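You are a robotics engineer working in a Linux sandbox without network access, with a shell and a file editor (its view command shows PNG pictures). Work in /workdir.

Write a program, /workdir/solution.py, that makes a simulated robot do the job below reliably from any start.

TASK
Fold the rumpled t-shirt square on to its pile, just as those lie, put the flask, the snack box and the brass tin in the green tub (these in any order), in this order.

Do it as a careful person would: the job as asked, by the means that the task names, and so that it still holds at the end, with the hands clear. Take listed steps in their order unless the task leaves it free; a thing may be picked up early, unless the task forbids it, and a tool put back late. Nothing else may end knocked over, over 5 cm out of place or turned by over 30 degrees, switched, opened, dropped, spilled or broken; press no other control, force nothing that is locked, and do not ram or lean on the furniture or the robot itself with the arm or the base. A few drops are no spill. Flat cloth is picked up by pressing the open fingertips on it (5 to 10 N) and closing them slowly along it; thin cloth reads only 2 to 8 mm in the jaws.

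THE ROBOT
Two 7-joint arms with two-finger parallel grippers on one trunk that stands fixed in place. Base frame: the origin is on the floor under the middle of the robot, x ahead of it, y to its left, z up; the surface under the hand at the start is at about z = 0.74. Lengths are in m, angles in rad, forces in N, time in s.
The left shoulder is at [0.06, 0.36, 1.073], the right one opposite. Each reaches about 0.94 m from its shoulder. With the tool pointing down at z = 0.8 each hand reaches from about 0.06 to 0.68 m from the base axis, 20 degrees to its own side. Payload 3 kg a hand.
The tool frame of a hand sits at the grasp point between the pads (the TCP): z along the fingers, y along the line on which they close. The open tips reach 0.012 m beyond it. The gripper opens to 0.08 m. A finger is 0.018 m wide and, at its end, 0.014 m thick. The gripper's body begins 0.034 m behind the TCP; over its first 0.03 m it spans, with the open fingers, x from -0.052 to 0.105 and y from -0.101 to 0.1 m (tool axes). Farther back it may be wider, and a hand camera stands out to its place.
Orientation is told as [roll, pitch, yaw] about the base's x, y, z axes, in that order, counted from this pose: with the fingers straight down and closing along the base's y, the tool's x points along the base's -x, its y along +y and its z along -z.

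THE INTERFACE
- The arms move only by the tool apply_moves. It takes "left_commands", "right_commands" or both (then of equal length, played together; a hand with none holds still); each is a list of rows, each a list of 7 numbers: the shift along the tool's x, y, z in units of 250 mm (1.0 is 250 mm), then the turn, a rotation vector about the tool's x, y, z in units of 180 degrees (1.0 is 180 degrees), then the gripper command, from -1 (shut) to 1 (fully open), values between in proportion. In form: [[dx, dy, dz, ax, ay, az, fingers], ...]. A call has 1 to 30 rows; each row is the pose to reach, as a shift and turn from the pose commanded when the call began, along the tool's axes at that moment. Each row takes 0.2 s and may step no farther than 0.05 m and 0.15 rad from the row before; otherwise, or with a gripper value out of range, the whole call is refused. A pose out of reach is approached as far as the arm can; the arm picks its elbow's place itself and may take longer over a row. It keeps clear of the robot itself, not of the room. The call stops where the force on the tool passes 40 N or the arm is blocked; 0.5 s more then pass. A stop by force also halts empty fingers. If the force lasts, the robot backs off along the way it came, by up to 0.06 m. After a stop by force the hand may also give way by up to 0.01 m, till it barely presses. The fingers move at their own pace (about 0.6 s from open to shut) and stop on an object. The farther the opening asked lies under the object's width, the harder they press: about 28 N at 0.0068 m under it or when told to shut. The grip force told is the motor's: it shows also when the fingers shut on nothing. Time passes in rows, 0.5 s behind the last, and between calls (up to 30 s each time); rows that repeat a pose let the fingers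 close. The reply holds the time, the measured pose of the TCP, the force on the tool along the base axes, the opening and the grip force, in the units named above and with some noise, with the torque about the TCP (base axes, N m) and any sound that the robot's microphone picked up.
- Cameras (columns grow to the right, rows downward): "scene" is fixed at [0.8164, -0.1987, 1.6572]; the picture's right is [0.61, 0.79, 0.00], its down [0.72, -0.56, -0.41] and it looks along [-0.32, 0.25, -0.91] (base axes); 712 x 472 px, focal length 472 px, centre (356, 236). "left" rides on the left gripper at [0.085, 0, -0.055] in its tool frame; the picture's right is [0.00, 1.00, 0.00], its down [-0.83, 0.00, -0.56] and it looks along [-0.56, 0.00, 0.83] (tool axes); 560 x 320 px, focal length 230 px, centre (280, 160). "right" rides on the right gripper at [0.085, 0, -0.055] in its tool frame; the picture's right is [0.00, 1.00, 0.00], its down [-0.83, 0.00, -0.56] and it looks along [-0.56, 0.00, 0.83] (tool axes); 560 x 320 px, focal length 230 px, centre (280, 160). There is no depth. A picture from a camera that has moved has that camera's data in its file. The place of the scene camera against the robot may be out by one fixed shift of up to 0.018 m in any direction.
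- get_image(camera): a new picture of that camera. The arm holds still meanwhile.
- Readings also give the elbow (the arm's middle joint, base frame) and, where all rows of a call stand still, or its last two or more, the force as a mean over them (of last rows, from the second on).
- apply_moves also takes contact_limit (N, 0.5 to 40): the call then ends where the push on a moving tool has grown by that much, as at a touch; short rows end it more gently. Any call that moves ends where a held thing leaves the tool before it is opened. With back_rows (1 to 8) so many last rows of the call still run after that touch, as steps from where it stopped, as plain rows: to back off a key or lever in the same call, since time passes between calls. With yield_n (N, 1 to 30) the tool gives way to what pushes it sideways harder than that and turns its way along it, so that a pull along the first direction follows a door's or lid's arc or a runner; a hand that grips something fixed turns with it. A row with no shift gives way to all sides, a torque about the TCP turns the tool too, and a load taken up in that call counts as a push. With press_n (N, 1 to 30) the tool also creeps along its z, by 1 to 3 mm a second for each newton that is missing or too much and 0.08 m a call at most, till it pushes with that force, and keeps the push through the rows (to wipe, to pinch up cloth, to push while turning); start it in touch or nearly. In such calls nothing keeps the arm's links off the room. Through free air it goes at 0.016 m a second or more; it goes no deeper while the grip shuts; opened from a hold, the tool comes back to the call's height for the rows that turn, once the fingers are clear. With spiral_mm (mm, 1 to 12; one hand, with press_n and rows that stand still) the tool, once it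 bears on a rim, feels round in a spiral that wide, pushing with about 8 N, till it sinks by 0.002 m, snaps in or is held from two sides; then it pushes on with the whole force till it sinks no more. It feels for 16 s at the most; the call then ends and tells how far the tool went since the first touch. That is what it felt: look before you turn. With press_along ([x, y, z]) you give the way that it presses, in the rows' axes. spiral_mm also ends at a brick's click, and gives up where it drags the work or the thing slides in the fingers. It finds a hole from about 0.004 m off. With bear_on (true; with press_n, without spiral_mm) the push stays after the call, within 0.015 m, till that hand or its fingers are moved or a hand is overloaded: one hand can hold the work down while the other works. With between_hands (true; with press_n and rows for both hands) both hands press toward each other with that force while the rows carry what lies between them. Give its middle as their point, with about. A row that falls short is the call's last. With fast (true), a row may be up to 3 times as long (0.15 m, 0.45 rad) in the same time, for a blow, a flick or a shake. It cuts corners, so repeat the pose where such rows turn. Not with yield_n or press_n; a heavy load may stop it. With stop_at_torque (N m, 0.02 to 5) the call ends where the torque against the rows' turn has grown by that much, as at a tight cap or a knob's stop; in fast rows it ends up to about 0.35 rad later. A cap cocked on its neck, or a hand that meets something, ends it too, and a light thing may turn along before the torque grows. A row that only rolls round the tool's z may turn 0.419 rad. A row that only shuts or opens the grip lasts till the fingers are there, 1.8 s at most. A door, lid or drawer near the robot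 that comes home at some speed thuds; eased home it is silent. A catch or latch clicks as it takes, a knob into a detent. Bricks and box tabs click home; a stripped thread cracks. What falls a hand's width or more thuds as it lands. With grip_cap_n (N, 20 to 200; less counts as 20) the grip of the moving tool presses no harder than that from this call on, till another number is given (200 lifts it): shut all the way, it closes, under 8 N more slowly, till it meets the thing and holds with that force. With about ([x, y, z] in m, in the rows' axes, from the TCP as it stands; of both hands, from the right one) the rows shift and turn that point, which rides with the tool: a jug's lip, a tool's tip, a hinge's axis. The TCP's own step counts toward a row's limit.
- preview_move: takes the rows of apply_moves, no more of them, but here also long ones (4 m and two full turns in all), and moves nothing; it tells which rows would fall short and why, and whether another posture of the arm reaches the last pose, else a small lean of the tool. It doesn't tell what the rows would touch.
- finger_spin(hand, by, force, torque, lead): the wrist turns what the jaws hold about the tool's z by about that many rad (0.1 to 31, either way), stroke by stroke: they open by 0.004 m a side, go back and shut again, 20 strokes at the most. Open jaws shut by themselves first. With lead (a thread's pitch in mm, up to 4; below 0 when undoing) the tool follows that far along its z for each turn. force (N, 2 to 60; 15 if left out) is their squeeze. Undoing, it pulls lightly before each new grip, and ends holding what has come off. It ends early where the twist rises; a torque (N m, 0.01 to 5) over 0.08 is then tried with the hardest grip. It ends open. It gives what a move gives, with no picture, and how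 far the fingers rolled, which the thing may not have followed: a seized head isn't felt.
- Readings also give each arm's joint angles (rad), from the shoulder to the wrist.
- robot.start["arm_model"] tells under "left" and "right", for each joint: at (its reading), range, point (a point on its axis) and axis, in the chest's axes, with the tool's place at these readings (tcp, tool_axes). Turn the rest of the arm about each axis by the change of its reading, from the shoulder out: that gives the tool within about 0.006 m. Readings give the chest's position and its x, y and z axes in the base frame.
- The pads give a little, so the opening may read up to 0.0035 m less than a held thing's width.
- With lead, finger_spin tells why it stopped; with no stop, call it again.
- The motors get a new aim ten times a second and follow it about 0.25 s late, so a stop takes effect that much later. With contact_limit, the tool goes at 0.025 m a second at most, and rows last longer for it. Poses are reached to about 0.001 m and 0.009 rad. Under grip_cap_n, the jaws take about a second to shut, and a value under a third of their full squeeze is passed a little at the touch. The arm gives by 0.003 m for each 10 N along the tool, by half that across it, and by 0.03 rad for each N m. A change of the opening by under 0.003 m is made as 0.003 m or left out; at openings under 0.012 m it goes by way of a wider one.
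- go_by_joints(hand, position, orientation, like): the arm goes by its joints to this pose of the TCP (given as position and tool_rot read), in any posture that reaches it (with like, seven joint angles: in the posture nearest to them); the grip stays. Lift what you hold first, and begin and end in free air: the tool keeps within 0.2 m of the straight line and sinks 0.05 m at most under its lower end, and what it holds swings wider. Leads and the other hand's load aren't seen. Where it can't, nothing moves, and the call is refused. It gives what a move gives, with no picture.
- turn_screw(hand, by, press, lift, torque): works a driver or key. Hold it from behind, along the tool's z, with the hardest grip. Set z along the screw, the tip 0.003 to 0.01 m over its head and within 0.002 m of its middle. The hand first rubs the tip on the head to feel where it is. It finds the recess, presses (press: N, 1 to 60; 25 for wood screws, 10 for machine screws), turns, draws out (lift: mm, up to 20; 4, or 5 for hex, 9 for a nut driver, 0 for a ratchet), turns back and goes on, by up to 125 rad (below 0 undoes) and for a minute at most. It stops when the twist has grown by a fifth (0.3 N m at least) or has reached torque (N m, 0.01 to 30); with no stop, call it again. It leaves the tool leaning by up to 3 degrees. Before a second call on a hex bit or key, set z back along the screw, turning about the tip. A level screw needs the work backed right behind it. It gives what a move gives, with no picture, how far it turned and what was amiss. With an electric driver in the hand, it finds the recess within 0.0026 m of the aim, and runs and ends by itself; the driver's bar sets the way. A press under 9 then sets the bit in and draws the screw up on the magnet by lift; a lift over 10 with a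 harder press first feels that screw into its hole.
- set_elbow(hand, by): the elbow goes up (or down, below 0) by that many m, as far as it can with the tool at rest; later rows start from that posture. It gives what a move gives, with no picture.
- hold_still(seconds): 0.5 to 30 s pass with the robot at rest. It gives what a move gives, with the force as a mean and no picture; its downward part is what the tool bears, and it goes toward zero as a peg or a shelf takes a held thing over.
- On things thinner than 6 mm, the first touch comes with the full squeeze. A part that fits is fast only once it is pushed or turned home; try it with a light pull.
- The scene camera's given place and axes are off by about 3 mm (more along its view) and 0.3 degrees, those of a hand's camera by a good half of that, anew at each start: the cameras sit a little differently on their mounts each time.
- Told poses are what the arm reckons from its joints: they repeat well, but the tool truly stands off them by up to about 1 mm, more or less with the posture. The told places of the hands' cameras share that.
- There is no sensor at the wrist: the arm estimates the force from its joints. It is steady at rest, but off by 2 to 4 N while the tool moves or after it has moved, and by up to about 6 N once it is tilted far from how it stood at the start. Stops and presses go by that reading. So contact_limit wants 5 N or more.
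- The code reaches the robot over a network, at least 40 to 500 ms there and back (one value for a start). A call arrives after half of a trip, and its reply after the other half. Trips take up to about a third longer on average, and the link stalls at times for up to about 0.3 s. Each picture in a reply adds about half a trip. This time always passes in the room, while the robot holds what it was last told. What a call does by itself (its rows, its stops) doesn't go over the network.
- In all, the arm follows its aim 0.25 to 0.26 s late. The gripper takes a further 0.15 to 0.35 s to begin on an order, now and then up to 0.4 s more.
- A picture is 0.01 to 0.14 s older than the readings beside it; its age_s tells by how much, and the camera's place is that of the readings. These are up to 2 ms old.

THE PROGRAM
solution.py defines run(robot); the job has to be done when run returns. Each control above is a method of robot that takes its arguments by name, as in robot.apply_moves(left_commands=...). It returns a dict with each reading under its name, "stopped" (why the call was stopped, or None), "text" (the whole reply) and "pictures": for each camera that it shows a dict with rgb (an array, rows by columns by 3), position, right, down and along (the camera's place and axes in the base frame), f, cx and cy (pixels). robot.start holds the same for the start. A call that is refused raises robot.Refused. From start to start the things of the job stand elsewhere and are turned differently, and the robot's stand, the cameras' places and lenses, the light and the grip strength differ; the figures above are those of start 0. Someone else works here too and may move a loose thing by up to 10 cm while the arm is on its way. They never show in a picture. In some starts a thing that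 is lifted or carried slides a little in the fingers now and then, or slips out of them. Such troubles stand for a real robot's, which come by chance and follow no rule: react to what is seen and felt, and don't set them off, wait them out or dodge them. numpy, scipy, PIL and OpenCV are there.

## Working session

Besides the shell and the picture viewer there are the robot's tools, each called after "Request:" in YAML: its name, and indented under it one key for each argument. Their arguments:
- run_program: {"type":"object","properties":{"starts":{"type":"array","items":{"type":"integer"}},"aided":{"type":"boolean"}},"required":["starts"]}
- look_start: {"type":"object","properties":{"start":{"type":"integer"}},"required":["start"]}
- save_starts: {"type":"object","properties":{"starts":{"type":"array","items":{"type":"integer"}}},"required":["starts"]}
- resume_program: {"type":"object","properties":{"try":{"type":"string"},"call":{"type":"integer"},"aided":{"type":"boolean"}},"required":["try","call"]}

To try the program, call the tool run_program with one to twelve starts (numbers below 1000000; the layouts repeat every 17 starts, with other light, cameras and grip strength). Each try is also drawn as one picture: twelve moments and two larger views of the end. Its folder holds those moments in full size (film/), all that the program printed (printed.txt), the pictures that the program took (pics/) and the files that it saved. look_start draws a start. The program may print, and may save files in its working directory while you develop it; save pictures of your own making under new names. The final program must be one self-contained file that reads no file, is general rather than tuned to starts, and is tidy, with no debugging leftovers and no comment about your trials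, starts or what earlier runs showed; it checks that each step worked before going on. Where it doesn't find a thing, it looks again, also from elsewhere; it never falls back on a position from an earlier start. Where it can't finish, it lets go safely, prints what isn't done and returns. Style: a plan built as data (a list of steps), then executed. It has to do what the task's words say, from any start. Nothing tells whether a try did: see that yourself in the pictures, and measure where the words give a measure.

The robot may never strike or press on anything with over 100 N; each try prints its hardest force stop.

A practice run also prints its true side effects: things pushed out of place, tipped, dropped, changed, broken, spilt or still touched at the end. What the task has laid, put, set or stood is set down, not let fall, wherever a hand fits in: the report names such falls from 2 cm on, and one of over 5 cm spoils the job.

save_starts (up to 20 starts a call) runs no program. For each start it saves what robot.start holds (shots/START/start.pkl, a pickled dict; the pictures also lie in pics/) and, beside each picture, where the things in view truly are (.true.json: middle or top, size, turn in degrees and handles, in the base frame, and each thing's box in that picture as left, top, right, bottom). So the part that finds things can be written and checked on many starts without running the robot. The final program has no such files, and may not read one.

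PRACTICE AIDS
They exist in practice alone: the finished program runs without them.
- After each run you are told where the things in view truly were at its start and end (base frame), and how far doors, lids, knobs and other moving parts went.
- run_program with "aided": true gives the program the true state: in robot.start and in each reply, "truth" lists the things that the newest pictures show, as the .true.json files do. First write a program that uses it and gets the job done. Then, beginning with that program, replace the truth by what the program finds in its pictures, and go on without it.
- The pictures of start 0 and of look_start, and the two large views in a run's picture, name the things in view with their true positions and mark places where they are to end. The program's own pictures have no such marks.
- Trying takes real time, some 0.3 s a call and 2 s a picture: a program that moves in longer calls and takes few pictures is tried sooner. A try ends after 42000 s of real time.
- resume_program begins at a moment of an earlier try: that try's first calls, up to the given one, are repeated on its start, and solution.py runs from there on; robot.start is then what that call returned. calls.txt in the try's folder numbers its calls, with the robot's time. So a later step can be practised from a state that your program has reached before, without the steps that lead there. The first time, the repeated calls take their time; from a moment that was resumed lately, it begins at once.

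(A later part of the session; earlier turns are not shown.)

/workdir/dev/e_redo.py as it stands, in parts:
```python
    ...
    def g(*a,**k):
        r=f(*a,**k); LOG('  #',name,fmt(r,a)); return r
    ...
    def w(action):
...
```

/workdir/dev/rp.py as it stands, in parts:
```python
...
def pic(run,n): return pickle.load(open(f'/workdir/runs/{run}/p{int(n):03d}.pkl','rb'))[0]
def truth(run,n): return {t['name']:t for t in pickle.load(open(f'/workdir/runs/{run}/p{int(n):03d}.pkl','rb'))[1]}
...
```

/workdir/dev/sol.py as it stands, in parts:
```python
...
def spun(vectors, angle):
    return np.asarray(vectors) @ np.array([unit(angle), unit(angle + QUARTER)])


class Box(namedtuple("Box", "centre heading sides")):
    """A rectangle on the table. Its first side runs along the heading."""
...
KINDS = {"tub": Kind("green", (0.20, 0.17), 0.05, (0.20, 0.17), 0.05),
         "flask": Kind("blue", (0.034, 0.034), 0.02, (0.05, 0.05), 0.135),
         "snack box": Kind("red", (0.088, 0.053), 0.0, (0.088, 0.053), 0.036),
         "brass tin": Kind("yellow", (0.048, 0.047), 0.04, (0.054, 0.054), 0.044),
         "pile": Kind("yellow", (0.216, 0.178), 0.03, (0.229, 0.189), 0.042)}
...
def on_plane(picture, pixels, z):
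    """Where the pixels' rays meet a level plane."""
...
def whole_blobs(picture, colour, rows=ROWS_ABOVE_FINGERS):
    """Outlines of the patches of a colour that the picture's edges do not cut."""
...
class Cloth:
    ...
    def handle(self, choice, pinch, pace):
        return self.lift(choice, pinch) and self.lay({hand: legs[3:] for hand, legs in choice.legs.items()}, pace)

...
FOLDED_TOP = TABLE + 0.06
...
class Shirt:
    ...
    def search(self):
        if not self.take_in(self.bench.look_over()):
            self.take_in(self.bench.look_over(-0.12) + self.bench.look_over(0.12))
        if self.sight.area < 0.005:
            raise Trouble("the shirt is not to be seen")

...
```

```bash
cd /workdir; ls runs/027_start165 | head -30; grep -n "##\|!!" runs/027_start165/log.txt | head -80; cat dev/hook.py | head -80; cat dev/e_full.py
```

```text
VARIANT_2
calls.txt
film
film.png
log.txt
p001.pkl
p002.pkl
p003.pkl
p004.pkl
p005.pkl
p006.pkl
p007.pkl
p008.pkl
p009.pkl
p010.pkl
p011.pkl
p012.pkl
p013.pkl
p014.pkl
p015.pkl
p016.pkl
p017.pkl
p018.pkl
p019.pkl
p020.pkl
p021.pkl
p022.pkl
p023.pkl
p024.pkl
p025.pkl
1:## STEP survey
38:## STEP find
39:## STEP clear_room
57:43 t=77.1/249 carry<bring 1 |r 0.750 -0.680 0.848 F1 2 -2.0 w48.8 g36 !! ['stopped in row 1 (right hand): the force on the tool changed by as much as was asked; the ']
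82:63 t=124.5/402 carry<bring 1 |r 0.495 -0.981 0.766 F0 -0 2.2 w53.0 g17 !! ['stopped in row 1 (right hand): the force on the tool changed by as much as was asked; the ']
131:102 t=233.8/758 carry<bring 1 |r 0.795 -0.359 0.768 F-1 2 5.4 w3.9 g35 !! ['stopped in row 1 (right hand): the force on the tool changed by as much as was asked; the ']
140:## STEP spread_and_double
146:## look down=True (0.498 -0.408 0.741) (0.478 -0.344 0.741) (0.465 -0.304 0.745) (0.530 -0.484 0.741) (0.509 -0.285 0.741) 0.813
192:## look down=True (0.540 -0.027 0.742) (0.380 0.207 0.748) (0.703 0.062 0.748) (0.396 -0.238 0.753) (0.597 -0.179 0.743) 0.779
226:## look down=False (0.652 -0.172 0.743) (0.661 0.135 0.744) (0.450 0.223 0.748) (0.398 -0.225 0.753) (0.521 -0.031 0.746) 0.777
257:## look down=False (0.809 -0.159 0.742) (0.798 0.113 0.741) (0.512 0.143 0.741) (0.514 -0.188 0.744) (0.398 -0.017 0.742) 0.775
294:## look down=True (0.618 0.061 0.743) (0.413 0.064 0.742) (0.380 0.114 0.741) (0.718 0.107 0.743) (0.528 0.010 0.743) 0.77
303:## STEP fetch_pile
338:## STEP fold_onto_pile
353:## look down=True (0.618 0.061 0.743) (0.413 0.064 0.742) (0.380 0.114 0.741) (0.718 0.107 0.743) (0.528 0.010 0.743) 0.77
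379:## STEP check_fold
385:## TROUBLE the shirt sticks out over the pile
386:## T {'name': 'yellow t-shirt', 'centre': [0.507, -0.148, 0.794], 'corners': [[0.635, -0.073, 0.79], [0.428, -0.041, 0.811], [0.39, -0.23, 0.782], [0.582, -0.263, 0.776]], 'top_z': 0.817, 'own_corners': [[0.589, -0.091, 0.801], [0.57, -0.253, 0.782], [0.518, -0.172, 0.783], [0.539, -0.164, 0.783]], 'lies_open': 0.31, 'neck': [0.619, -0.16, 0.786]} Box(centre=array([ 0.51303077, -0.14016445]), heading=np.float64(-0.22689280275926282), sides=(0.229, 0.189))
387:## STEP take_off_pile
426:## STEP put_pile_back
455:## T {'name': 'yellow t-shirt', 'centre': [0.458, 0.172, 0.763], 'corners': [[0.566, 0.202, 0.752], [0.372, 0.254, 0.744], [0.35, 0.165, 0.752], [0.495, 0.082, 0.748]], 'top_z': 0.812, 'own_corners': [[0.522, 0.202, 0.758], [0.548, 0.161, 0.746], [0.543, 0.119, 0.741], [0.475, 0.159, 0.763]], 'lies_open': 0.18, 'neck': [0.533, 0.148, 0.778]} Box(centre=array([ 0.48843498, -0.68987673]), heading=np.float64(0.0436332312998583), sides=(0.229, 0.189))
456:## STEP spread_and_double
463:## look down=True (0.522 0.202 0.758) (0.548 0.161 0.746) (0.543 0.119 0.741) (0.475 0.159 0.763) (0.533 0.148 0.778) 0.812
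513:## look down=False (0.601 0.111 0.742) (0.462 0.177 0.746) (0.509 0.011 0.741) (0.576 -0.179 0.741) (0.418 -0.198 0.742) 0.792
560:## look down=True (0.612 0.069 0.742) (0.412 0.176 0.749) (0.558 -0.059 0.745) (0.519 -0.163 0.741) (0.423 -0.218 0.746) 0.781
592:## look down=False (0.813 -0.131 0.742) (0.818 0.095 0.746) (0.490 0.175 0.750) (0.567 -0.166 0.741) (0.423 -0.015 0.751) 0.777
629:## look down=True (0.699 0.032 0.749) (0.451 0.038 0.746) (0.389 0.121 0.741) (0.685 0.085 0.745) (0.548 0.009 0.756) 0.781
693:## look down=False (0.387 0.216 0.742) (0.542 0.001 0.742) (0.374 -0.268 0.741) (0.686 0.071 0.741) (0.602 -0.173 0.742) 0.767
726:## look down=True (0.679 0.186 0.742) (0.710 -0.135 0.746) (0.419 -0.229 0.741) (0.439 0.223 0.741) (0.536 -0.010 0.746) 0.765
758:## look down=True (0.818 0.130 0.742) (0.816 -0.176 0.750) (0.514 -0.198 0.741) (0.535 0.112 0.741) (0.399 -0.013 0.742) 0.778
795:## look down=False (0.424 0.136 0.760) (0.423 -0.160 0.759) (0.661 -0.217 0.741) (0.699 0.147 0.743) (0.775 -0.003 0.743) 0.777
821:## TROUBLE the left arm could not take up its posture
822:## STEP take_off_pile
823:## no time for retry
824:## STEP put_pile_back
825:## T {'name': 'yellow t-shirt', 'centre': [0.56, 0.124, 0.75], 'corners': [[0.716, 0.045, 0.751], [0.739, 0.202, 0.75], [0.37, 0.177, 0.744], [0.418, 0.034, 0.755]], 'top_z': 0.782, 'own_corners': [[0.692, 0.084, 0.742], [0.429, 0.054, 0.741], [0.381, 0.122, 0.741], [0.743, 0.105, 0.742]], 'lies_open': 0.46, 'neck': [0.59, 0.031, 0.76]} Box(centre=array([ 0.48843498, -0.68987673]), heading=np.float64(0.0436332312998583), sides=(0.229, 0.189))
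826:## STEP put_tub_back
827:## TROUBLE the shirt lies where the tub stood
828:## STEP snack box
859:## STEP brass tin
882:639 t=1517.6/15743 carry<bring 1 |r 0.823 -0.480 0.773 F0 0 0.6 w53.0 g35 !! ['stopped in row 1 (right hand): the force on the tool changed by as much as was asked; the ']
891:## STEP flask
923:## STEP go_home


# ======================= development only =======================
import pickle as _pickle, time as _time, os as _os
def LOG(*a):
    with open('log.txt','a') as f: print(*a,file=f)
class Proxy:
    def __init__(s,robot):
        s.r=robot; s.start=robot.start; s.Refused=robot.Refused; s.n=0; s.calls=0; s.t0=_time.time(); s.truth={t['name']:t for t in robot.start.get('truth') or []}
    def __getattr__(s,name):
        def call(**kw):
            import sys
            fr=sys._getframe(1); names=[]
            while fr and len(names)<4:
                n=fr.f_code.co_name
                if n not in('move','play','picture','run','<dictcomp>','<listcomp>','<module>'): names.append(n)
                fr=fr.f_back
            s.calls+=1
            try: r=getattr(s.r,name)(**kw)
            except s.Refused as e: LOG(s.calls,'REFUSED',name,names,e); s.calls-=1; raise
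            for t in r.get('truth') or []: s.truth[t['name']]=t
            if name=='get_image':
                s.n+=1; c=kw['camera']; _pickle.dump((r['pictures'][c],list(s.truth.values())),open(f'p{s.n:03d}.pkl','wb')); LOG(s.calls,f'PIC p{s.n:03d}',c,'<'.join(names[:3])); return r
            ex=[l[:90] for l in r['text'].split('\n') if not l.startswith(('left_','right_','chest','time:','stops so far')) and 'joints allow' not in l and l.strip()]
            hs=[h for h in HANDS if h+'_commands' in kw or kw.get('hand')==h]
            LOG(s.calls,f"t={r['time']:.1f}/{_time.time()-s.t0:.0f}",'<'.join(names[:2]),'J' if name=='go_by_joints' else len(kw.get('left_commands') or kw.get('right_commands') or []),*[f"|{h[0]} {' '.join('%.3f'%v for v in r[h+'_position'])} F{' '.join('%.0f'%v for v in r[h+'_wrist_force'][:2])} {r[h+'_wrist_force'][2]:.1f} w{r[h+'_width']*1000:.1f} g{r[h+'_finger_force']:.0f}" for h in hs],*(['!!',ex] if ex or r['stopped'] else []))
            _pickle.dump({k:v for k,v in r.items() if k not in('pictures','text')},open('readings.pk','ab'))
            return r
        return call
def variant():
    for k in range(100):
        try: _os.close(_os.open(f'/tmp/var/{k}',_os.O_CREAT|_os.O_EXCL)); LOG('VARIANT',k); open(f'VARIANT_{k}','w'); return k
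        except FileExistsError: pass
_begin=Rig.begin
def _logged_begin(self,choice):
    LOG('  choice %.1f'%choice.cost,{h:np.round(l[0][0][3:6],2).tolist() for h,l in choice.legs.items()}); _begin(self,choice)
Rig.begin=_logged_begin
def face_down(robot):
    t=robot.truth['yellow t-shirt']; c=np.array(t['own_corners'])[:,:2]; d=(c[0]+c[1]-c[2]-c[3]); v=c[3]-c.mean(0); return d[0]*v[1]-d[1]*v[0]>0
def tlog(robot,tag):
    t=robot.truth.get('yellow t-shirt'); LOG('##',tag,t and ' '.join('(%.3f %.3f %.3f)'%tuple(q) for q in t['own_corners']+[t['neck']]),t and t['top_z'])
LIMIT=140*60
def _wrap(cls,name,fmt):
    f=getattr(cls,name)
    def g(*a,**k):
        r=f(*a,**k); LOG('  #',name,fmt(r,a)); return r
    setattr(cls,name,g)
_wrap(Sight,'fit',lambda r,a:('FLAT' if a[1] is FLAT else 'DBL',r[0].neck.round(3).tolist(),round(wrap(r[0].heading),2),round(r[1],3),'area %.3f'%a[0].area))
_wrap(Sight,'hem',lambda r,a:None if r is None else r.round(3).tolist())
for _n in('spread_by_hem','spread_by_sleeves','double'): _wrap(Shirt,_n,lambda r,a:r)
_wrap(Cloth,'pinch',lambda r,a:r); _wrap(Cloth,'catch',lambda r,a:r); _wrap(Cloth,'lay',lambda r,a:r)
_wrap(Bench,'see',lambda r,a:(a[1],r.centre.round(3).tolist(),round(r.heading,2)))
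_fc=find_collar
def find_collar(*a,**k):
    r=_fc(*a,**k); LOG('  # collar %.3f'%r[0],np.round(r[1],3).tolist()); return r
_lt=hanging_sleeve
def hanging_sleeve(*a):
    r=_lt(*a); LOG('  # lowest',None if r[0] is None else r[0].round(3).tolist(),r[1]); return r
_look=Shirt.look
def _l(s):
    if _time.time()-s.rig.robot.t0>LIMIT and s.bench.things['pile'].centre[1]<-.3: raise Trouble('time limit')
    _look(s); tlog(s.rig.robot,'look down=%s'%(face_down(s.rig.robot) if s.rig.robot.truth else '?'))
Shirt.look=_l
_pinch=Cloth.pinch
def _p(s,choice,pinch):
    if 0:
        try:
            W={h:np.vstack(l[1:]) for h,l in choice.legs.items()}
            r=s.rig.robot.r.preview_move(**{h+'_commands':s.rig.commands(h,w[-30:]) for h,w in W.items()}); s.rig.robot.calls+=1
            LOG('  # preview',' '.join(l for l in r['text'].split('\n') if not l.startswith(('left_','right_','chest','time:')))[:400])
        except s.rig.robot.Refused as e: LOG('  # preview refused',e)
    return _pinch(s,choice,pinch)
Cloth.pinch=_p
_wrap(Sight,'cuffs',lambda r,a:[q.round(3).tolist() for q,_ in r])
_mp=make_plan
def make_plan(bench,shirt):
    def w(action):
        name=getattr(action,'__name__',None) or action.args[0]
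        def f():
            LOG('## STEP',name)
            if name=='take_off_pile' and _time.time()-bench.rig.robot.t0>LIMIT-45*60: LOG('## no time for retry'); raise Trouble('time limit')
            try: action()
            except Trouble as e: LOG('## TROUBLE',e); raise
            except bench.rig.robot.Refused: raise
            except Exception:
                import traceback; LOG('## CRASH',traceback.format_exc()); raise Trouble('crash')
            finally:
                if name in('check_fold','put_pile_back'): LOG('## T',bench.rig.robot.truth.get('yellow t-shirt'),bench.things.get('pile'))
        return f
    return [s._replace(actions=[w(a) for a in s.actions],remedy=[w(a) for a in s.remedy]) for s in _mp(bench,shirt)]
_run=run
def run(robot): _run(Proxy(robot))
```

```bash
cd /workdir; cat dev/rp.py; cat dev/fv.py; cat dev/pv.py; cat dev/sum.sh
```

```text
"""rebuild the program's state from a run's log, up to the first line that matches"""
import re,pickle,sys,numpy as np
sys.path.insert(0,'/workdir/dev')
import sol
from sol import *
def explain(rig,c,ignore=()):
    paths={}
    for h,l in c.legs.items():
        w=np.vstack(l); paths[h]=np.concatenate([rig.raised(h,w[0])[::-1],w,rig.raised(h,w[-1])])
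    d=subdivided(paths,.06,.3); tr={}; print('  cost %.1f'%c.cost)
    for h in HANDS:
        arm=rig.arms[h]
        if h not in d: tr[h]=arm.balls(arm.posture(rig.waiting(h,c.postures[h])[None],0))[0]; continue
        q=c.postures[h][None]; rows=[]; T=[]
        for k,w in enumerate(d[h]):
            ob=[v for n,v in rig.obstacles.items() if n not in ignore]
            cost,t=arm.rehearse(q,w[None,None],ob,rig.wall); free=arm.rehearse(q,w[None,None],[],9)[0]; q0=q; q,m=arm.follow(q,w[None]); T.append(t[0,0]); rows.append((cost[0],k,w,q[0],m[0],np.abs(q-q0).max(),cost[0]-free[0]))
        tr[h]=np.array(T); c0,k,w,q,m,j,o=max(rows,key=lambda r:r[0]); mg=np.minimum(q-arm.low,arm.high-q)
        print('   ',h,'%.1f at %d/%d'%(c0,k,len(rows)),w.round(2),'miss %.0f margin j%d %.2f elbow %.2f jump %.2f obst %.1f'%(m*1000,mg.argmin()+1,mg.min(),q[3],j,o),'pinch',c.legs[h][1][-1][:6].round(2))
    g=length(tr['left'][:,:,None]-tr['right'][:,None])-BALL_RADII-BALL_RADII[:,None]; k=np.unravel_index(g.argmin(),g.shape); print('    gap %.3f'%g.min(),[int(v) for v in k],[d[h][k[0]].round(2).tolist() for h in d])
class Fake:
    class Refused(Exception): pass
    def __init__(s,start): s.start=start
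def pic(run,n): return pickle.load(open(f'/workdir/runs/{run}/p{int(n):03d}.pkl','rb'))[0]
def truth(run,n): return {t['name']:t for t in pickle.load(open(f'/workdir/runs/{run}/p{int(n):03d}.pkl','rb'))[1]}
def readings(run):
    out=[]
    with open(f'/workdir/runs/{run}/readings.pk','rb') as f:
        while 1:
            try: out.append(pickle.load(f))
            except EOFError: return out
def state(run,until,nth=0):
    n=int(run.split('start')[1]); st=pickle.load(open(f'/workdir/shots/{n%17}/start.pkl','rb'))
    st['chest position']=readings(run)[0]['chest position']
    rig=Rig(Fake(st)); bench=Bench(rig); sh=Shirt(rig,bench)
    for h in HANDS: rig.aim[h]=way(HOME[h][:2],HOME[h][2])
    P=[pic(run,k) for k in range(1,9)]; bench.low,bench.high=find_table(P); rig.wall=bench.high[0]+.02; bench.overview=P
    for name in KINDS:
        b=find_thing(P,name)
        if b is not None: bench.note(name,b); bench.homes[name]=b
    bench.homes['pile']=bench.homes['pile']._replace(heading=wrap(bench.homes['pile'].heading,np.pi))
    cur=[]; looks=[]; collar=None
    for l in open(f'/workdir/runs/{run}/log.txt'):
        if re.search(until,l):
            if nth==0: break
            nth-=1
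        m=re.search(r"# see \('([a-z ]+)', (\[.*\]), np.float64\((.*)\)\)",l)
        if m: bench.note(m[1],Box(np.array(eval(m[2])),float(m[3]),KINDS[m[1]].sides))
        m=re.search(r'PIC p(\d+) \w+ (\S+)',l)
        if m and ('<look<' in m[2] or 'search' in m[2]): cur.append(int(m[1]))
        if l.startswith('## look'): looks=cur; cur=[]
        m=re.search(r'# collar \S+ (\[.*\])',l)
        if m: collar=np.array(eval(m[1]))
    if looks: sh.take_in([pic(run,k) for k in looks])
    sh.look=lambda:None; sh.face_up=lambda lie:lie._replace(neck=collar)
    return rig,bench,sh
"""fv.py RUN... : ortho views of the fold at check_fold and at the last look at the pile"""
from rp import *
from st import montage
ims=[]
for run in sys.argv[1:]:
    L=open(f'/workdir/runs/{run}/log.txt').read().split('\n'); got=[]; last=None; cf=None
    for l in L:
        m=re.search(r'PIC p(\d+) \w+ (\S+)',l)
        if m: last=int(m[1])
        if m and 'check_fold' in m[2]: cf=last
        if "# see ('pile'" in l: sp=last
    for n in(cf,sp):
        if n is None: continue
        P,T=pickle.load(open(f'/workdir/runs/{run}/p{n:03d}.pkl','rb')); t=[t for t in T if t['name']=='yellow t-shirt']
        b=find_thing([P],'pile',TABLE+.02); c=b.centre if b else np.array(t[0]['centre'][:2])
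        m=Map([P],c-.16,c+.16,.0011,TABLE+.06); im=np.stack([m.layer(lambda p:p['rgb'][...,k]) for k in(2,1,0)],-1)
        y=m.coloured('yellow'); im=np.ascontiguousarray(np.clip(im*205/np.percentile(im[y][:,2],90),0,255).astype(np.uint8)[::-1,::-1])[:288,:288].copy()
        cv2.putText(im,run.replace('_start','s')+' p%d'%n,(2,11),0,.4,(255,255,255)); ims.append(im)
        if t: t=t[0]; print(run,n,{k:t[k] for k in t if k in('centre','size','yaw','top_z','neck')},[ (q['centre'],q['yaw']) for q in T if 'folded' in q['name']])
montage(ims,min(len(ims),int(__import__('os').environ.get('C',4))))
import sys,pickle,cv2,numpy as np
# pv.py scale cols run idx[:x0,y0,x1,y1] ...   raw pictures -> view/a.png
sc,cols=float(sys.argv[1]),int(sys.argv[2]); ims=[]; crop=None
for a in sys.argv[3:]:
    if '_start' in a: run=a; continue
    if a.startswith('c'): crop=list(map(int,a[1:].split(','))) if len(a)>1 else None; continue
    im=pickle.load(open(f'/workdir/runs/{run}/p{int(a):03d}.pkl','rb'))[0]['rgb'][:,:,::-1]
    if crop: im=im[crop[1]:crop[3],crop[0]:crop[2]]
    im=np.clip(im*min(2,110/max(1,im.mean())),0,255).astype(np.uint8)
    im=cv2.resize(im,None,fx=sc,fy=sc,interpolation=cv2.INTER_CUBIC if sc>1 else cv2.INTER_AREA); cv2.putText(im,run.replace('_start','s')+' '+a,(3,12),0,.4,(0,0,255)); ims.append(im)
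H=max(i.shape[0] for i in ims);W=max(i.shape[1] for i in ims); o=np.zeros(((len(ims)+cols-1)//cols*H,cols*W,3),np.uint8)
for k,i in enumerate(ims): o[k//cols*H:k//cols*H+i.shape[0],k%cols*W:k%cols*W+i.shape[1]]=i
cv2.imwrite('/workdir/view/a.png',o)
#!/bin/bash
for d in /workdir/runs/$1*; do echo "=== ${d##*start} $(tail -1 $d/log.txt | cut -c1-20)"; grep -E "^## TROUBLE|^## CRASH|REFUSED|left the tool|would meet|blocked|limit at|# (spread_by|double|catch|pinch False|lay False|pleats)|take_off_pile$|no time" $d/log.txt | cut -c1-120 | sed -E 's/^[0-9]+ t=([0-9]+)[^ ]* /t\1 /; s/F-?[0-9].*!!//; s/  # //; s/spread_by_//; s/ True//; s/ +\[.stopped in row/ row/' | tr '\n' ';' ; echo; done
```

```bash
cd /workdir; sed -n 338,386p runs/027_start165/log.txt | cut -c1-210; echo; sed -n 795,822p runs/027_start165/log.txt | cut -c1-260
```

```text
## STEP fold_onto_pile
  choice 0.2 {'left': [0.0, -0.43, -0.0]}
249 t=592.2/6428 go_home<begin 7 |r 0.500 -0.341 1.030 F1 1 0.8 w79.6 g0
250 t=595.4/6435 swing_out<begin 9 |l 0.501 0.341 1.030 F0 -1 -0.7 w19.9 g0
251 t=596.9/6438 take_posture<enter J |l 0.500 0.341 1.030 F-1 -0 -0.5 w19.9 g0
252 t=599.0/6443 enter<begin 7 |l 0.585 0.112 1.094 F-1 -0 -0.7 w80.0 g0
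253 PIC p043 left look_down<look<_l
  choice 0.6 {'right': [3.14, 0.43, -0.0]}
254 t=601.5/6449 go_home<begin 7 |l 0.500 0.341 1.030 F-0 -1 -1.1 w80.0 g0
255 t=604.6/6458 swing_out<begin 9 |l 0.396 0.644 1.030 F1 0 -0.5 w80.0 g0
256 t=607.6/6465 take_posture<enter 12 |r 0.500 -0.340 1.030 F1 1 0.1 w79.6 g0
257 t=610.8/6472 enter<begin 13 |r 0.336 0.111 1.154 F2 -1 0.0 w79.6 g0
258 PIC p044 right look_down<look<_l
259 t=613.8/6479 look_down<look 7 |r 0.615 0.111 1.155 F1 2 -0.6 w79.6 g0
260 PIC p045 right look_down<look<_l
## look down=True (0.618 0.061 0.743) (0.413 0.064 0.742) (0.380 0.114 0.741) (0.718 0.107 0.743) (0.528 0.010 0.743) 0.77
  # fit ('DBL', [0.531, 0.019], np.float64(1.61), np.float64(0.946), 'area 0.075')
  choice 0.0 {'right': [3.14, 0.43, -0.0]}
261 t=617.9/6489 go_home<begin 12 |r 0.500 -0.339 1.031 F1 0 -0.7 w79.6 g0
262 t=619.2/6492 take_posture<enter J |r 0.500 -0.340 1.030 F1 0 0.0 w79.6 g0
263 t=622.0/6498 enter<begin 10 |r 0.476 0.051 0.958 F0 1 2.3 w79.6 g0
264 PIC p046 right look_down<face_up<fold_onto_pile
  # collar 0.053 [0.527, 0.013]
  choice 2.0 {'left': [-1.53, 0.01, -0.15], 'right': [1.61, -0.01, 0.15]}
265 t=627.1/6512 go_home<begin 10 |r 0.500 -0.340 1.030 F1 2 0.0 w79.6 g0
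266 t=630.3/6520 swing_out<begin 9 |l 0.500 0.341 1.030 F1 -0 -0.4 w80.0 g0
267 t=634.2/6528 take_posture<enter J |l 0.500 0.340 1.030 F1 -1 0.9 w80.0 g0
268 t=637.5/6536 take_posture<enter J |r 0.500 -0.341 1.030 F2 1 -0.3 w79.6 g0
269 t=640.9/6544 enter<begin 14 |l 0.599 0.216 0.828 F0 -1 -0.8 w55.8 g0 |r 0.606 0.070 0.829 F0 0 -0.1 w55.8 g0
270 t=642.6/6577 pinch<g 5 |l 0.600 0.217 0.759 F-0 -1 0.1 w55.8 g0 |r 0.607 0.069 0.760 F1 1 4.0 w55.8 g0
271 t=643.4/6608 pinch<g 1 |l 0.600 0.217 0.757 F-1 -0 1.2 w55.8 g0 |r 0.607 0.069 0.759 F1 -0 6.1 w55.8 g0
272 t=644.2/6641 pinch<g 1 |l 0.600 0.217 0.756 F-1 -0 5.8 w55.8 g0 |r 0.607 0.069 0.759 F2 -0 5.8 w55.8 g0
273 t=649.8/6997 pinch<g 1 |l 0.600 0.217 0.756 F-0 -2 7.6 w7.4 g5 |r 0.607 0.070 0.759 F-1 2 6.2 w7.0 g19
  # pinch True
274 t=654.7/7285 lift<handle 21 |l 0.447 -0.005 1.146 F3 -1 -0.5 w4.7 g35 |r 0.596 -0.039 1.147 F-0 2 -0.6 w7.0 g18
275 t=663.7/7733 lay<g 30 |l 0.423 -0.113 0.866 F0 -0 -0.4 w4.7 g35 |r 0.571 -0.147 0.866 F-0 1 -0.4 w6.6 g18
276 t=665.0/7789 lay<g 3 |l 0.436 -0.052 0.822 F1 -2 -0.1 w4.7 g35 |r 0.586 -0.086 0.823 F-0 0 -0.3 w7.0 g17
277 t=666.2/7827 lay<g 1 |l 0.437 -0.051 0.822 F-1 -1 1.0 w19.9 g0 |r 0.585 -0.086 0.823 F1 1 -1.1 w19.9 g0
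278 t=668.0/7868 lay<g 6 |l 0.446 -0.011 0.883 F-1 0 -0.6 w19.9 g0 |r 0.594 -0.046 0.883 F1 1 -2.5 w19.9 g0
279 t=670.7/7874 lay<g 7 |l 0.469 0.142 1.006 F1 -2 0.3 w19.9 g0 |r 0.519 -0.280 1.005 F1 1 -0.2 w19.9 g0
  # lay True
## STEP check_fold
  choice 0.1 {'right': [3.14, 0.43, -0.0]}
280 t=673.5/7879 go_home<begin 6 |l 0.501 0.340 1.030 F-1 -1 0.6 w19.9 g0 |r 0.500 -0.340 1.030 F1 2 0.2 w19.9 g0
281 t=677.6/7888 take_posture<enter J |r 0.500 -0.341 1.030 F1 1 -1.1 w19.9 g0
282 t=679.5/7892 enter<begin 6 |r 0.459 -0.140 1.074 F1 0 -0.5 w79.6 g0
283 PIC p047 right look_down<check_fold<f
## TROUBLE the shirt sticks out over the pile
## T {'name': 'yellow t-shirt', 'centre': [0.507, -0.148, 0.794], 'corners': [[0.635, -0.073, 0.79], [0.428, -0.041, 0.811], [0.39, -0.23, 0.782], [0.582, -0.263, 0.776]], 'top_z': 0.817, 'own_corners': [[0.589

## look down=False (0.424 0.136 0.760) (0.423 -0.160 0.759) (0.661 -0.217 0.741) (0.699 0.147 0.743) (0.775 -0.003 0.743) 0.777
  # fit ('FLAT', [0.783, -0.036], np.float64(3.09), np.float64(0.902), 'area 0.120')
  choice 0.0 {'left': [-3.14, 0.43, 0.0]}
583 t=1369.9/15044 go_home<begin 12 |l 0.500 0.339 1.030 F-1 -1 0.6 w80.0 g0
584 t=1371.9/15048 take_posture<enter J |l 0.500 0.340 1.030 F0 -1 -0.4 w80.0 g0
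585 t=1374.9/15055 enter<begin 11 |l 0.698 -0.035 0.958 F0 -1 0.6 w80.0 g0
586 PIC p099 left look_down<face_up<spread_and_double
  # collar 0.041 [0.799, -0.014]
  choice 1.1 {'left': [-1.62, -0.0, -0.0], 'right': [1.52, 0.0, 0.0]}
587 t=1381.0/15072 go_home<begin 11 |l 0.500 0.339 1.030 F1 -1 1.6 w80.0 g0
588 t=1383.5/15078 take_posture<enter J |l 0.500 0.340 1.030 F-1 -0 0.8 w80.0 g0
589 t=1385.7/15084 take_posture<enter J |r 0.500 -0.340 1.030 F0 -0 1.1 w19.9 g0
590 t=1388.4/15090 enter<begin 10 |l 0.602 0.115 0.823 F-0 0 0.0 w29.6 g0 |r 0.590 -0.147 0.824 F1 1 -0.1 w29.6 g0
591 t=1390.0/15110 pinch<g 5 |l 0.602 0.115 0.756 F-1 0 5.4 w29.6 g0 |r 0.590 -0.147 0.755 F0 0 4.2 w29.6 g0
592 t=1395.7/15226 pinch<g 1 |l 0.603 0.114 0.756 F-1 -0 4.3 w3.5 g13 |r 0.590 -0.147 0.755 F1 0 3.8 w2.7 g7
  # pinch True
593 t=1401.1/15334 lift<handle 24 |l 0.692 -0.076 1.003 F-1 1 -0.7 w3.1 g13 |r 0.422 -0.077 1.004 F2 0 -0.6 w2.7 g7
594 t=1405.3/15420 lay<g 18 |l 0.693 0.212 0.772 F-3 -1 0.6 w3.1 g12 |r 0.422 0.212 0.776 F0 0 0.4 w2.7 g7
595 t=1406.5/15448 lay<g 1 |l 0.693 0.213 0.772 F-2 -1 0.9 w20.3 g0 |r 0.422 0.213 0.777 F0 0 0.6 w19.5 g0
596 t=1408.3/15475 lay<g 6 |l 0.693 0.253 0.831 F-2 1 0.5 w20.3 g0 |r 0.422 0.253 0.835 F1 1 -2.2 w19.5 g0
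597 t=1410.5/15482 lay<g 7 |l 0.528 0.321 0.957 F-0 -1 -0.5 w20.3 g0 |r 0.454 0.009 0.957 F0 1 -0.2 w19.5 g0
  # lay True
  # double True
  choice 0.0 {'left': [-3.14, 0.43, 0.0]}
598 t=1412.9/15488 go_home<begin 9 |l 0.500 0.340 1.030 F-1 -2 -2.0 w20.3 g0 |r 0.499 -0.340 1.030 F-1 1 -0.9 w19.5 g0
599 REFUSED go_by_joints ['take_posture', 'enter', 'begin', '_logged_begin'] it found no way there; nothing moved
## TROUBLE the left arm could not take up its posture
## STEP take_off_pile
```

```bash
cd /workdir; for r in runs/027_start* runs/026_start*; do echo "== $r"; awk '/STEP fold_onto_pile/{f=1} /STEP check_fold/{f=0} f' $r/log.txt | grep -E "pinch<lift|lift<handle|lay<handle" | grep -oE "(pinch|lift|lay)<[a-z]+ [0-9]+|\|[lr] |w[0-9.]+" | tr '\n' ' ' | sed -E 's/\|[lr] +//g; s/<[a-z]+ [0-9]+//g; s/pinch w5[0-9.]+ w5[0-9.]+ //g; s/lay w(19|20)[0-9.]+ w(19|20)[0-9.]+ //g'; grep -c "TROUBLE the shirt sticks" $r/log.txt; done
```

```text
== runs/027_start153
lift w7.3 w6.3 0
== runs/027_start155
lift w4.9 w7.3 0
== runs/027_start165
lift w4.7 w7.0 1
== runs/027_start166
lift w5.0 w5.5 0
== runs/027_start168
lift w6.3 w5.4 lift w7.2 w5.4 1
== runs/027_start170
lift w4.8 w6.0 0
== runs/027_start171
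lift w4.0 w6.7 0
== runs/027_start174
lift w5.9 w5.5 0
== runs/027_start175
lift w4.7 w6.2 0
== runs/027_start179
lift w8.0 w6.1 0
== runs/027_start181
lift w6.2 w8.1 0
== runs/027_start191
lift w4.9 w5.3 0
== runs/026_start154
lift w4.8 w5.2 0
== runs/026_start156
lift w6.5 w8.0 0
== runs/026_start157
lift w4.1 w5.6 0
== runs/026_start158
lift w5.4 w7.1 0
== runs/026_start159
lift w4.2 w7.4 0
== runs/026_start160
lift w7.3 w5.2 0
== runs/026_start161
lift w5.0 w5.9 0
== runs/026_start162
lift w6.5 w6.8 0
== runs/026_start163
lift w5.3 w8.4 0
== runs/026_start164
lift w5.5 w7.4 0
== runs/026_start167
lift w5.0 w6.8 0
== runs/026_start169
lift w5.3 w6.1 0
```

```bash
cd /workdir; awk '/STEP fold_onto_pile/{f=1} /STEP take_off/{f=0} f' runs/027_start168/log.txt | grep -E "PIC|##|# |pinch<|lift<|lay<" | cut -c1-200 | tail -28; python3 dev/pv.py 1 2 027_start165 45 46 47 027_start168 105 106 107
```

```text
  # collar 0.064 [0.617, -0.16]
  # pleats 0.078 0.075 FORCED
## TROUBLE the shirt is not smooth
## T {'name': 'yellow t-shirt', 'centre': [0.508, -0.151, 0.796], 'corners': [[0.624, -0.075, 0.786], [0.432, -0.049, 0.807], [0.401, -0.218, 0.8], [0.589, -0.262, 0.802]], 'top_z': 0.822, 'own_corner
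## STEP fold_onto_pile
579 PIC p103 left look_down<look<_l
584 PIC p104 right look_down<look<_l
586 PIC p105 right look_down<look<_l
## look down=True (0.634 0.046 0.741) (0.387 0.021 0.742) (0.360 0.112 0.741) (0.690 0.096 0.741) (0.530 0.007 0.742) 0.777
  # fit ('DBL', [0.536, 0.018], np.float64(1.61), np.float64(0.938), 'area 0.077')
590 PIC p106 right look_down<face_up<fold_onto_pile
  # collar 0.058 [0.532, 0.013]
596 t=1428.7/16539 pinch<g 5 |l 0.603 0.218 0.759 F0 2 0.8 w56.4 g0 |r 0.610 0.069 0.759 F-2 -2 4.7 w56.1 g0
597 t=1429.7/16562 pinch<g 1 |l 0.604 0.218 0.757 F1 2 2.4 w56.4 g0 |r 0.611 0.070 0.758 F-3 -2 5.7 w56.1 g0
598 t=1430.6/16585 pinch<g 1 |l 0.604 0.218 0.757 F0 1 6.3 w56.4 g0 |r 0.611 0.070 0.758 F-2 -2 6.8 w56.1 g0
599 t=1436.3/16811 pinch<g 1 |l 0.604 0.218 0.757 F0 0 5.2 w7.5 g6 |r 0.611 0.070 0.758 F-1 -3 6.3 w8.4 g6
  # pinch True
600 t=1441.4/16996 lift<handle 22 |l 0.445 -0.013 1.146 F1 -0 1.1 w7.2 g5 |r 0.595 -0.049 1.146 F-4 -1 -0.5 w5.4 g39
601 t=1450.7/17320 lay<g 30 |l 0.418 -0.121 0.866 F2 0 0.9 w7.2 g5 |r 0.569 -0.157 0.866 F-3 -0 -1.4 w5.4 g39
602 t=1452.8/17410 lay<g 3 |l 0.433 -0.059 0.823 F3 1 1.0 w7.2 g5 |r 0.584 -0.096 0.823 F-3 1 -0.3 w5.4 g38
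603 t=1459.2/17555 lay<g 1 |l 0.434 -0.059 0.823 F0 0 1.4 w20.4 g0 |r 0.583 -0.095 0.823 F-1 1 0.6 w20.4 g0
604 t=1461.2/17588 lay<g 6 |l 0.442 -0.019 0.882 F-0 0 0.4 w20.4 g0 |r 0.592 -0.056 0.883 F-2 -2 -0.9 w20.4 g0
605 t=1463.4/17593 lay<g 7 |l 0.467 0.133 1.006 F-1 0 1.5 w20.4 g0 |r 0.516 -0.289 1.006 F-1 -1 0.7 w20.4 g0
  # lay True
## STEP check_fold
609 PIC p107 right look_down<check_fold<f
## TROUBLE the shirt sticks out over the pile
## T {'name': 'yellow t-shirt', 'centre': [0.505, -0.162, 0.791], 'corners': [[0.63, -0.08, 0.788], [0.428, -0.053, 0.805], [0.394, -0.235, 0.762], [0.569, -0.283, 0.79]], 'top_z': 0.817, 'own_corners
```

View /workdir/view/a.png

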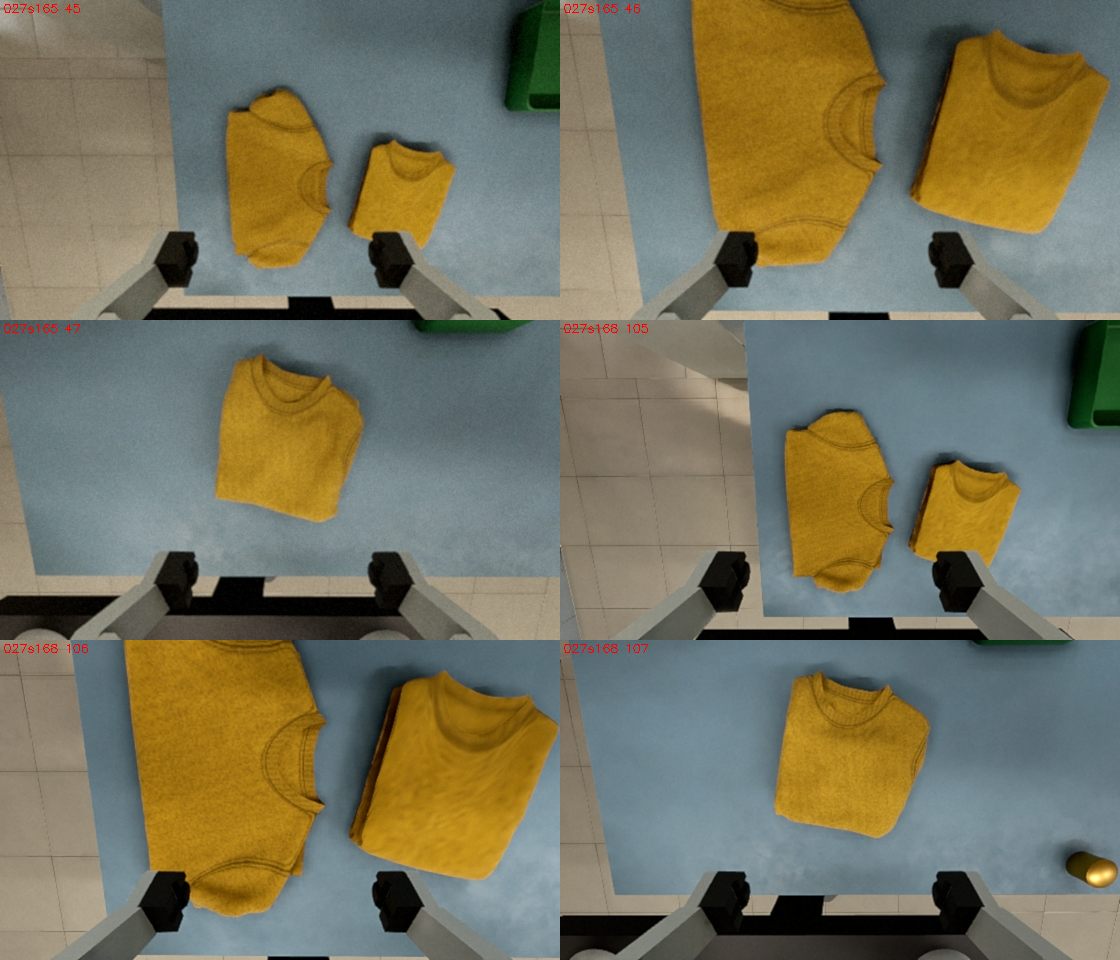

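```bash
cd /workdir; cat > dev/edges.py <<'E'
"""edges.py RUN... : how far the fold's outline is beyond the pile's edges (mm), by side"""
from rp import *
for run in sys.argv[1:]:
    L=open(f'/workdir/runs/{run}/log.txt').read().split('\n'); pile=None; out=[]
    for i,l in enumerate(L):
        m=re.search(r"# see \('pile', (\[.*\]), np.float64\((.*)\)\)",l)
        if m: pile=Box(np.array(eval(m[1])),float(m[2]),KINDS['pile'].sides)
        if l.startswith('## look'): look=l
        m=re.search(r'lift<handle.*w([0-9.]+) g(\d+).*w([0-9.]+) g(\d+)',l)
        if m: w=m.groups()
        m=re.search(r'PIC p(\d+) \w+ look_down<check_fold',l)
        if m:
            P=pic(run,m[1]); T=truth(run,m[1])
            o=max([on_plane(P,o,FOLDED_TOP) for o in whole_blobs(P,'yellow')],key=len); q=spun(o-pile.centre,-pile.heading)*1000
            seg=lambda a,b:q[(q[:,0]>a)&(q[:,0]<b),1]
            s=T['yellow t-shirt']; oc=np.array(s['own_corners']+[s['neck']]); oc=spun(oc[:,:2]-pile.centre,-pile.heading)*1000
            lk=np.array([[float(v) for v in g.split()] for g in re.findall(r'\(([^)]*)\)',look)])
            print(run[1:3]+run[9:].rjust(4),'L',[int(seg(a,a+60).max()-94) for a in(30,-30,-90)],'R',[int(-seg(a,a+60).min()-94) for a in(30,-30,-90)],'ends',int(q[:,0].max()-114),int(-q[:,0].min()-114),'w',w,'own',oc.round().astype(int).tolist(),'| before dx',((lk[:4,0]-lk[4,0])*1000).round().astype(int).tolist(),((lk[:4,1]-lk[4,1])*1000).round().astype(int).tolist())
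E
cd dev; python3 edges.py $(cd ../runs; ls -d 025_* 026_* 027_*) 2>&1 | tr -d "'" | sed 's/, /,/g'
```

```text
26 154 L [-1,-2,-2] R [-4,-3,-2] ends -1 -4 w (4.8,40,5.2,39) own [[86,25],[82,-10],[12,50],[22,-44],[105,-2]] | before dx [160,-165,-166,194] [17,18,87,102]
26 156 L [-1,-1,-6] R [-3,-3,-3] ends -2 -1 w (6.5,25,8.0,5) own [[85,23],[73,-8],[22,51],[19,-26],[103,9]] | before dx [148,-167,-197,178] [10,13,102,108]
26 157 L [6,8,7] R [-2,-3,-4] ends -3 -4 w (4.1,41,5.6,25) own [[98,21],[65,1],[-3,33],[9,-10],[110,-7]] | before dx [127,-121,-157,166] [64,39,98,93]
26 158 L [1,1,-4] R [-7,-7,-8] ends 0 -9 w (5.4,24,7.1,21) own [[90,26],[73,-2],[17,58],[7,-14],[99,-1]] | before dx [149,-170,-187,156] [9,13,110,101]
26 159 L [13,12,8] R [-8,-8,-8] ends 5 4 w (4.2,24,7.4,17) own [[68,45],[68,16],[1,59],[29,4],[117,-11]] | before dx [149,-148,-156,165] [46,34,115,90]
26 160 L [-2,-2,-4] R [-9,-8,-8] ends 0 5 w (7.3,8,5.2,30) own [[98,14],[57,5],[14,56],[10,-8],[101,-2]] | before dx [150,-167,-180,162] [10,5,88,84]
26 161 L [-3,-3,-5] R [-2,-3,-3] ends 0 -9 w (5.0,36,5.9,26) own [[68,-6],[97,-40],[37,43],[25,-20],[104,5]] | before dx [161,-153,-173,193] [19,26,102,106]
26 162 L [1,1,-2] R [-2,-2,-1] ends 1 0 w (6.5,19,6.8,20) own [[94,12],[74,-24],[10,38],[9,-22],[106,6]] | before dx [160,-163,-178,155] [14,12,94,86]
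26 163 L [1,0,-5] R [-3,-2,-4] ends 3 -8 w (5.3,16,8.4,18) own [[69,60],[91,-16],[21,42],[30,-18],[111,-4]] | before dx [106,-147,-170,167] [29,12,101,98]
26 164 L [11,7,-2] R [-3,-3,-8] ends 9 -5 w (5.5,4,7.4,17) own [[38,47],[81,-4],[23,47],[39,-23],[114,7]] | before dx [126,-152,-180,190] [74,14,101,113]
26 167 L [1,0,-6] R [-1,0,-1] ends -1 -1 w (5.0,30,6.8,26) own [[87,15],[75,-11],[4,35],[34,-32],[103,-1]] | before dx [163,-151,-185,176] [16,11,110,102]
26 169 L [0,-1,-5] R [-5,-4,-5] ends 0 9 w (5.3,31,6.1,24) own [[89,16],[71,2],[19,55],[9,-13],[104,4]] | before dx [145,-166,-174,160] [14,32,108,104]
27 153 L [2,2,0] R [-5,-5,-6] ends 1 1 w (7.3,7,6.3,20) own [[83,18],[76,-19],[17,49],[22,-19],[105,5]] | before dx [166,-137,-154,193] [23,8,86,96]
27 155 L [0,-2,-5] R [-4,-4,-5] ends 6 -7 w (4.9,23,7.3,18) own [[60,40],[86,8],[29,53],[10,-34],[109,3]] | before dx [128,-159,-208,154] [60,26,76,147]
27 165 L [0,0,-7] R [24,24,21] ends 0 -1 w (4.7,35,7.0,18) own [[63,65],[81,-97],[12,-30],[31,-17],[108,5]] | before dx [90,-115,-148,190] [51,54,104,97]
27 166 L [1,0,-3] R [-8,-8,-8] ends 3 -10 w (5.0,45,5.5,43) own [[85,17],[84,-1],[35,52],[7,-19],[108,7]] | before dx [148,-158,-186,172] [34,7,104,74]
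27 168 L [-3,-4,-6] R [8,9,7] ends 3 -4 w (6.3,7,5.4,38) own [[77,3],[84,-42],[23,22],[24,-35],[98,8]] | before dx [130,-150,-184,192] [35,10,116,103]
27 168 L [-2,-3,-6] R [30,31,22] ends 4 -3 w (7.2,5,5.4,39) own [[82,14],[81,-81],[34,-39],[33,-61],[109,7]] | before dx [104,-143,-170,160] [39,14,105,89]
27 170 L [0,-1,-3] R [-5,-3,-3] ends 6 -1 w (4.8,35,6.0,27) own [[81,16],[76,-9],[17,53],[23,-21],[112,4]] | before dx [164,-125,-156,185] [33,18,97,96]
27 171 L [2,2,-2] R [0,-1,-3] ends 4 4 w (4.0,16,6.7,15) own [[81,23],[90,-7],[19,41],[19,-24],[113,-8]] | before dx [159,-125,-143,186] [24,25,98,113]
27 174 L [-3,-2,-2] R [2,3,3] ends 3 3 w (5.9,22,5.5,27) own [[82,12],[75,-31],[5,30],[-3,-19],[111,1]] | before dx [170,-119,-140,167] [30,22,97,104]
27 175 L [3,2,-3] R [-6,-6,-7] ends 2 -6 w (4.7,34,6.2,13) own [[84,6],[88,-16],[12,45],[1,-24],[104,6]] | before dx [142,-141,-195,179] [50,11,94,115]
27 179 L [1,-1,-5] R [-9,-10,-10] ends -4 -9 w (8.0,3,6.1,15) own [[107,9],[92,-20],[27,48],[23,-25],[96,3]] | before dx [155,-146,-218,180] [13,6,69,105]
27 181 L [0,0,-6] R [-5,-5,-6] ends 5 -7 w (6.2,15,8.1,6) own [[75,-1],[88,-31],[15,41],[24,-26],[109,3]] | before dx [176,-146,-170,198] [30,15,95,99]
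27 191 L [3,2,4] R [-1,-2,-4] ends 1 1 w (4.9,39,5.3,38) own [[89,17],[59,-13],[6,43],[16,-40],[111,-5]] | before dx [158,-126,-154,195] [28,40,94,83]
```

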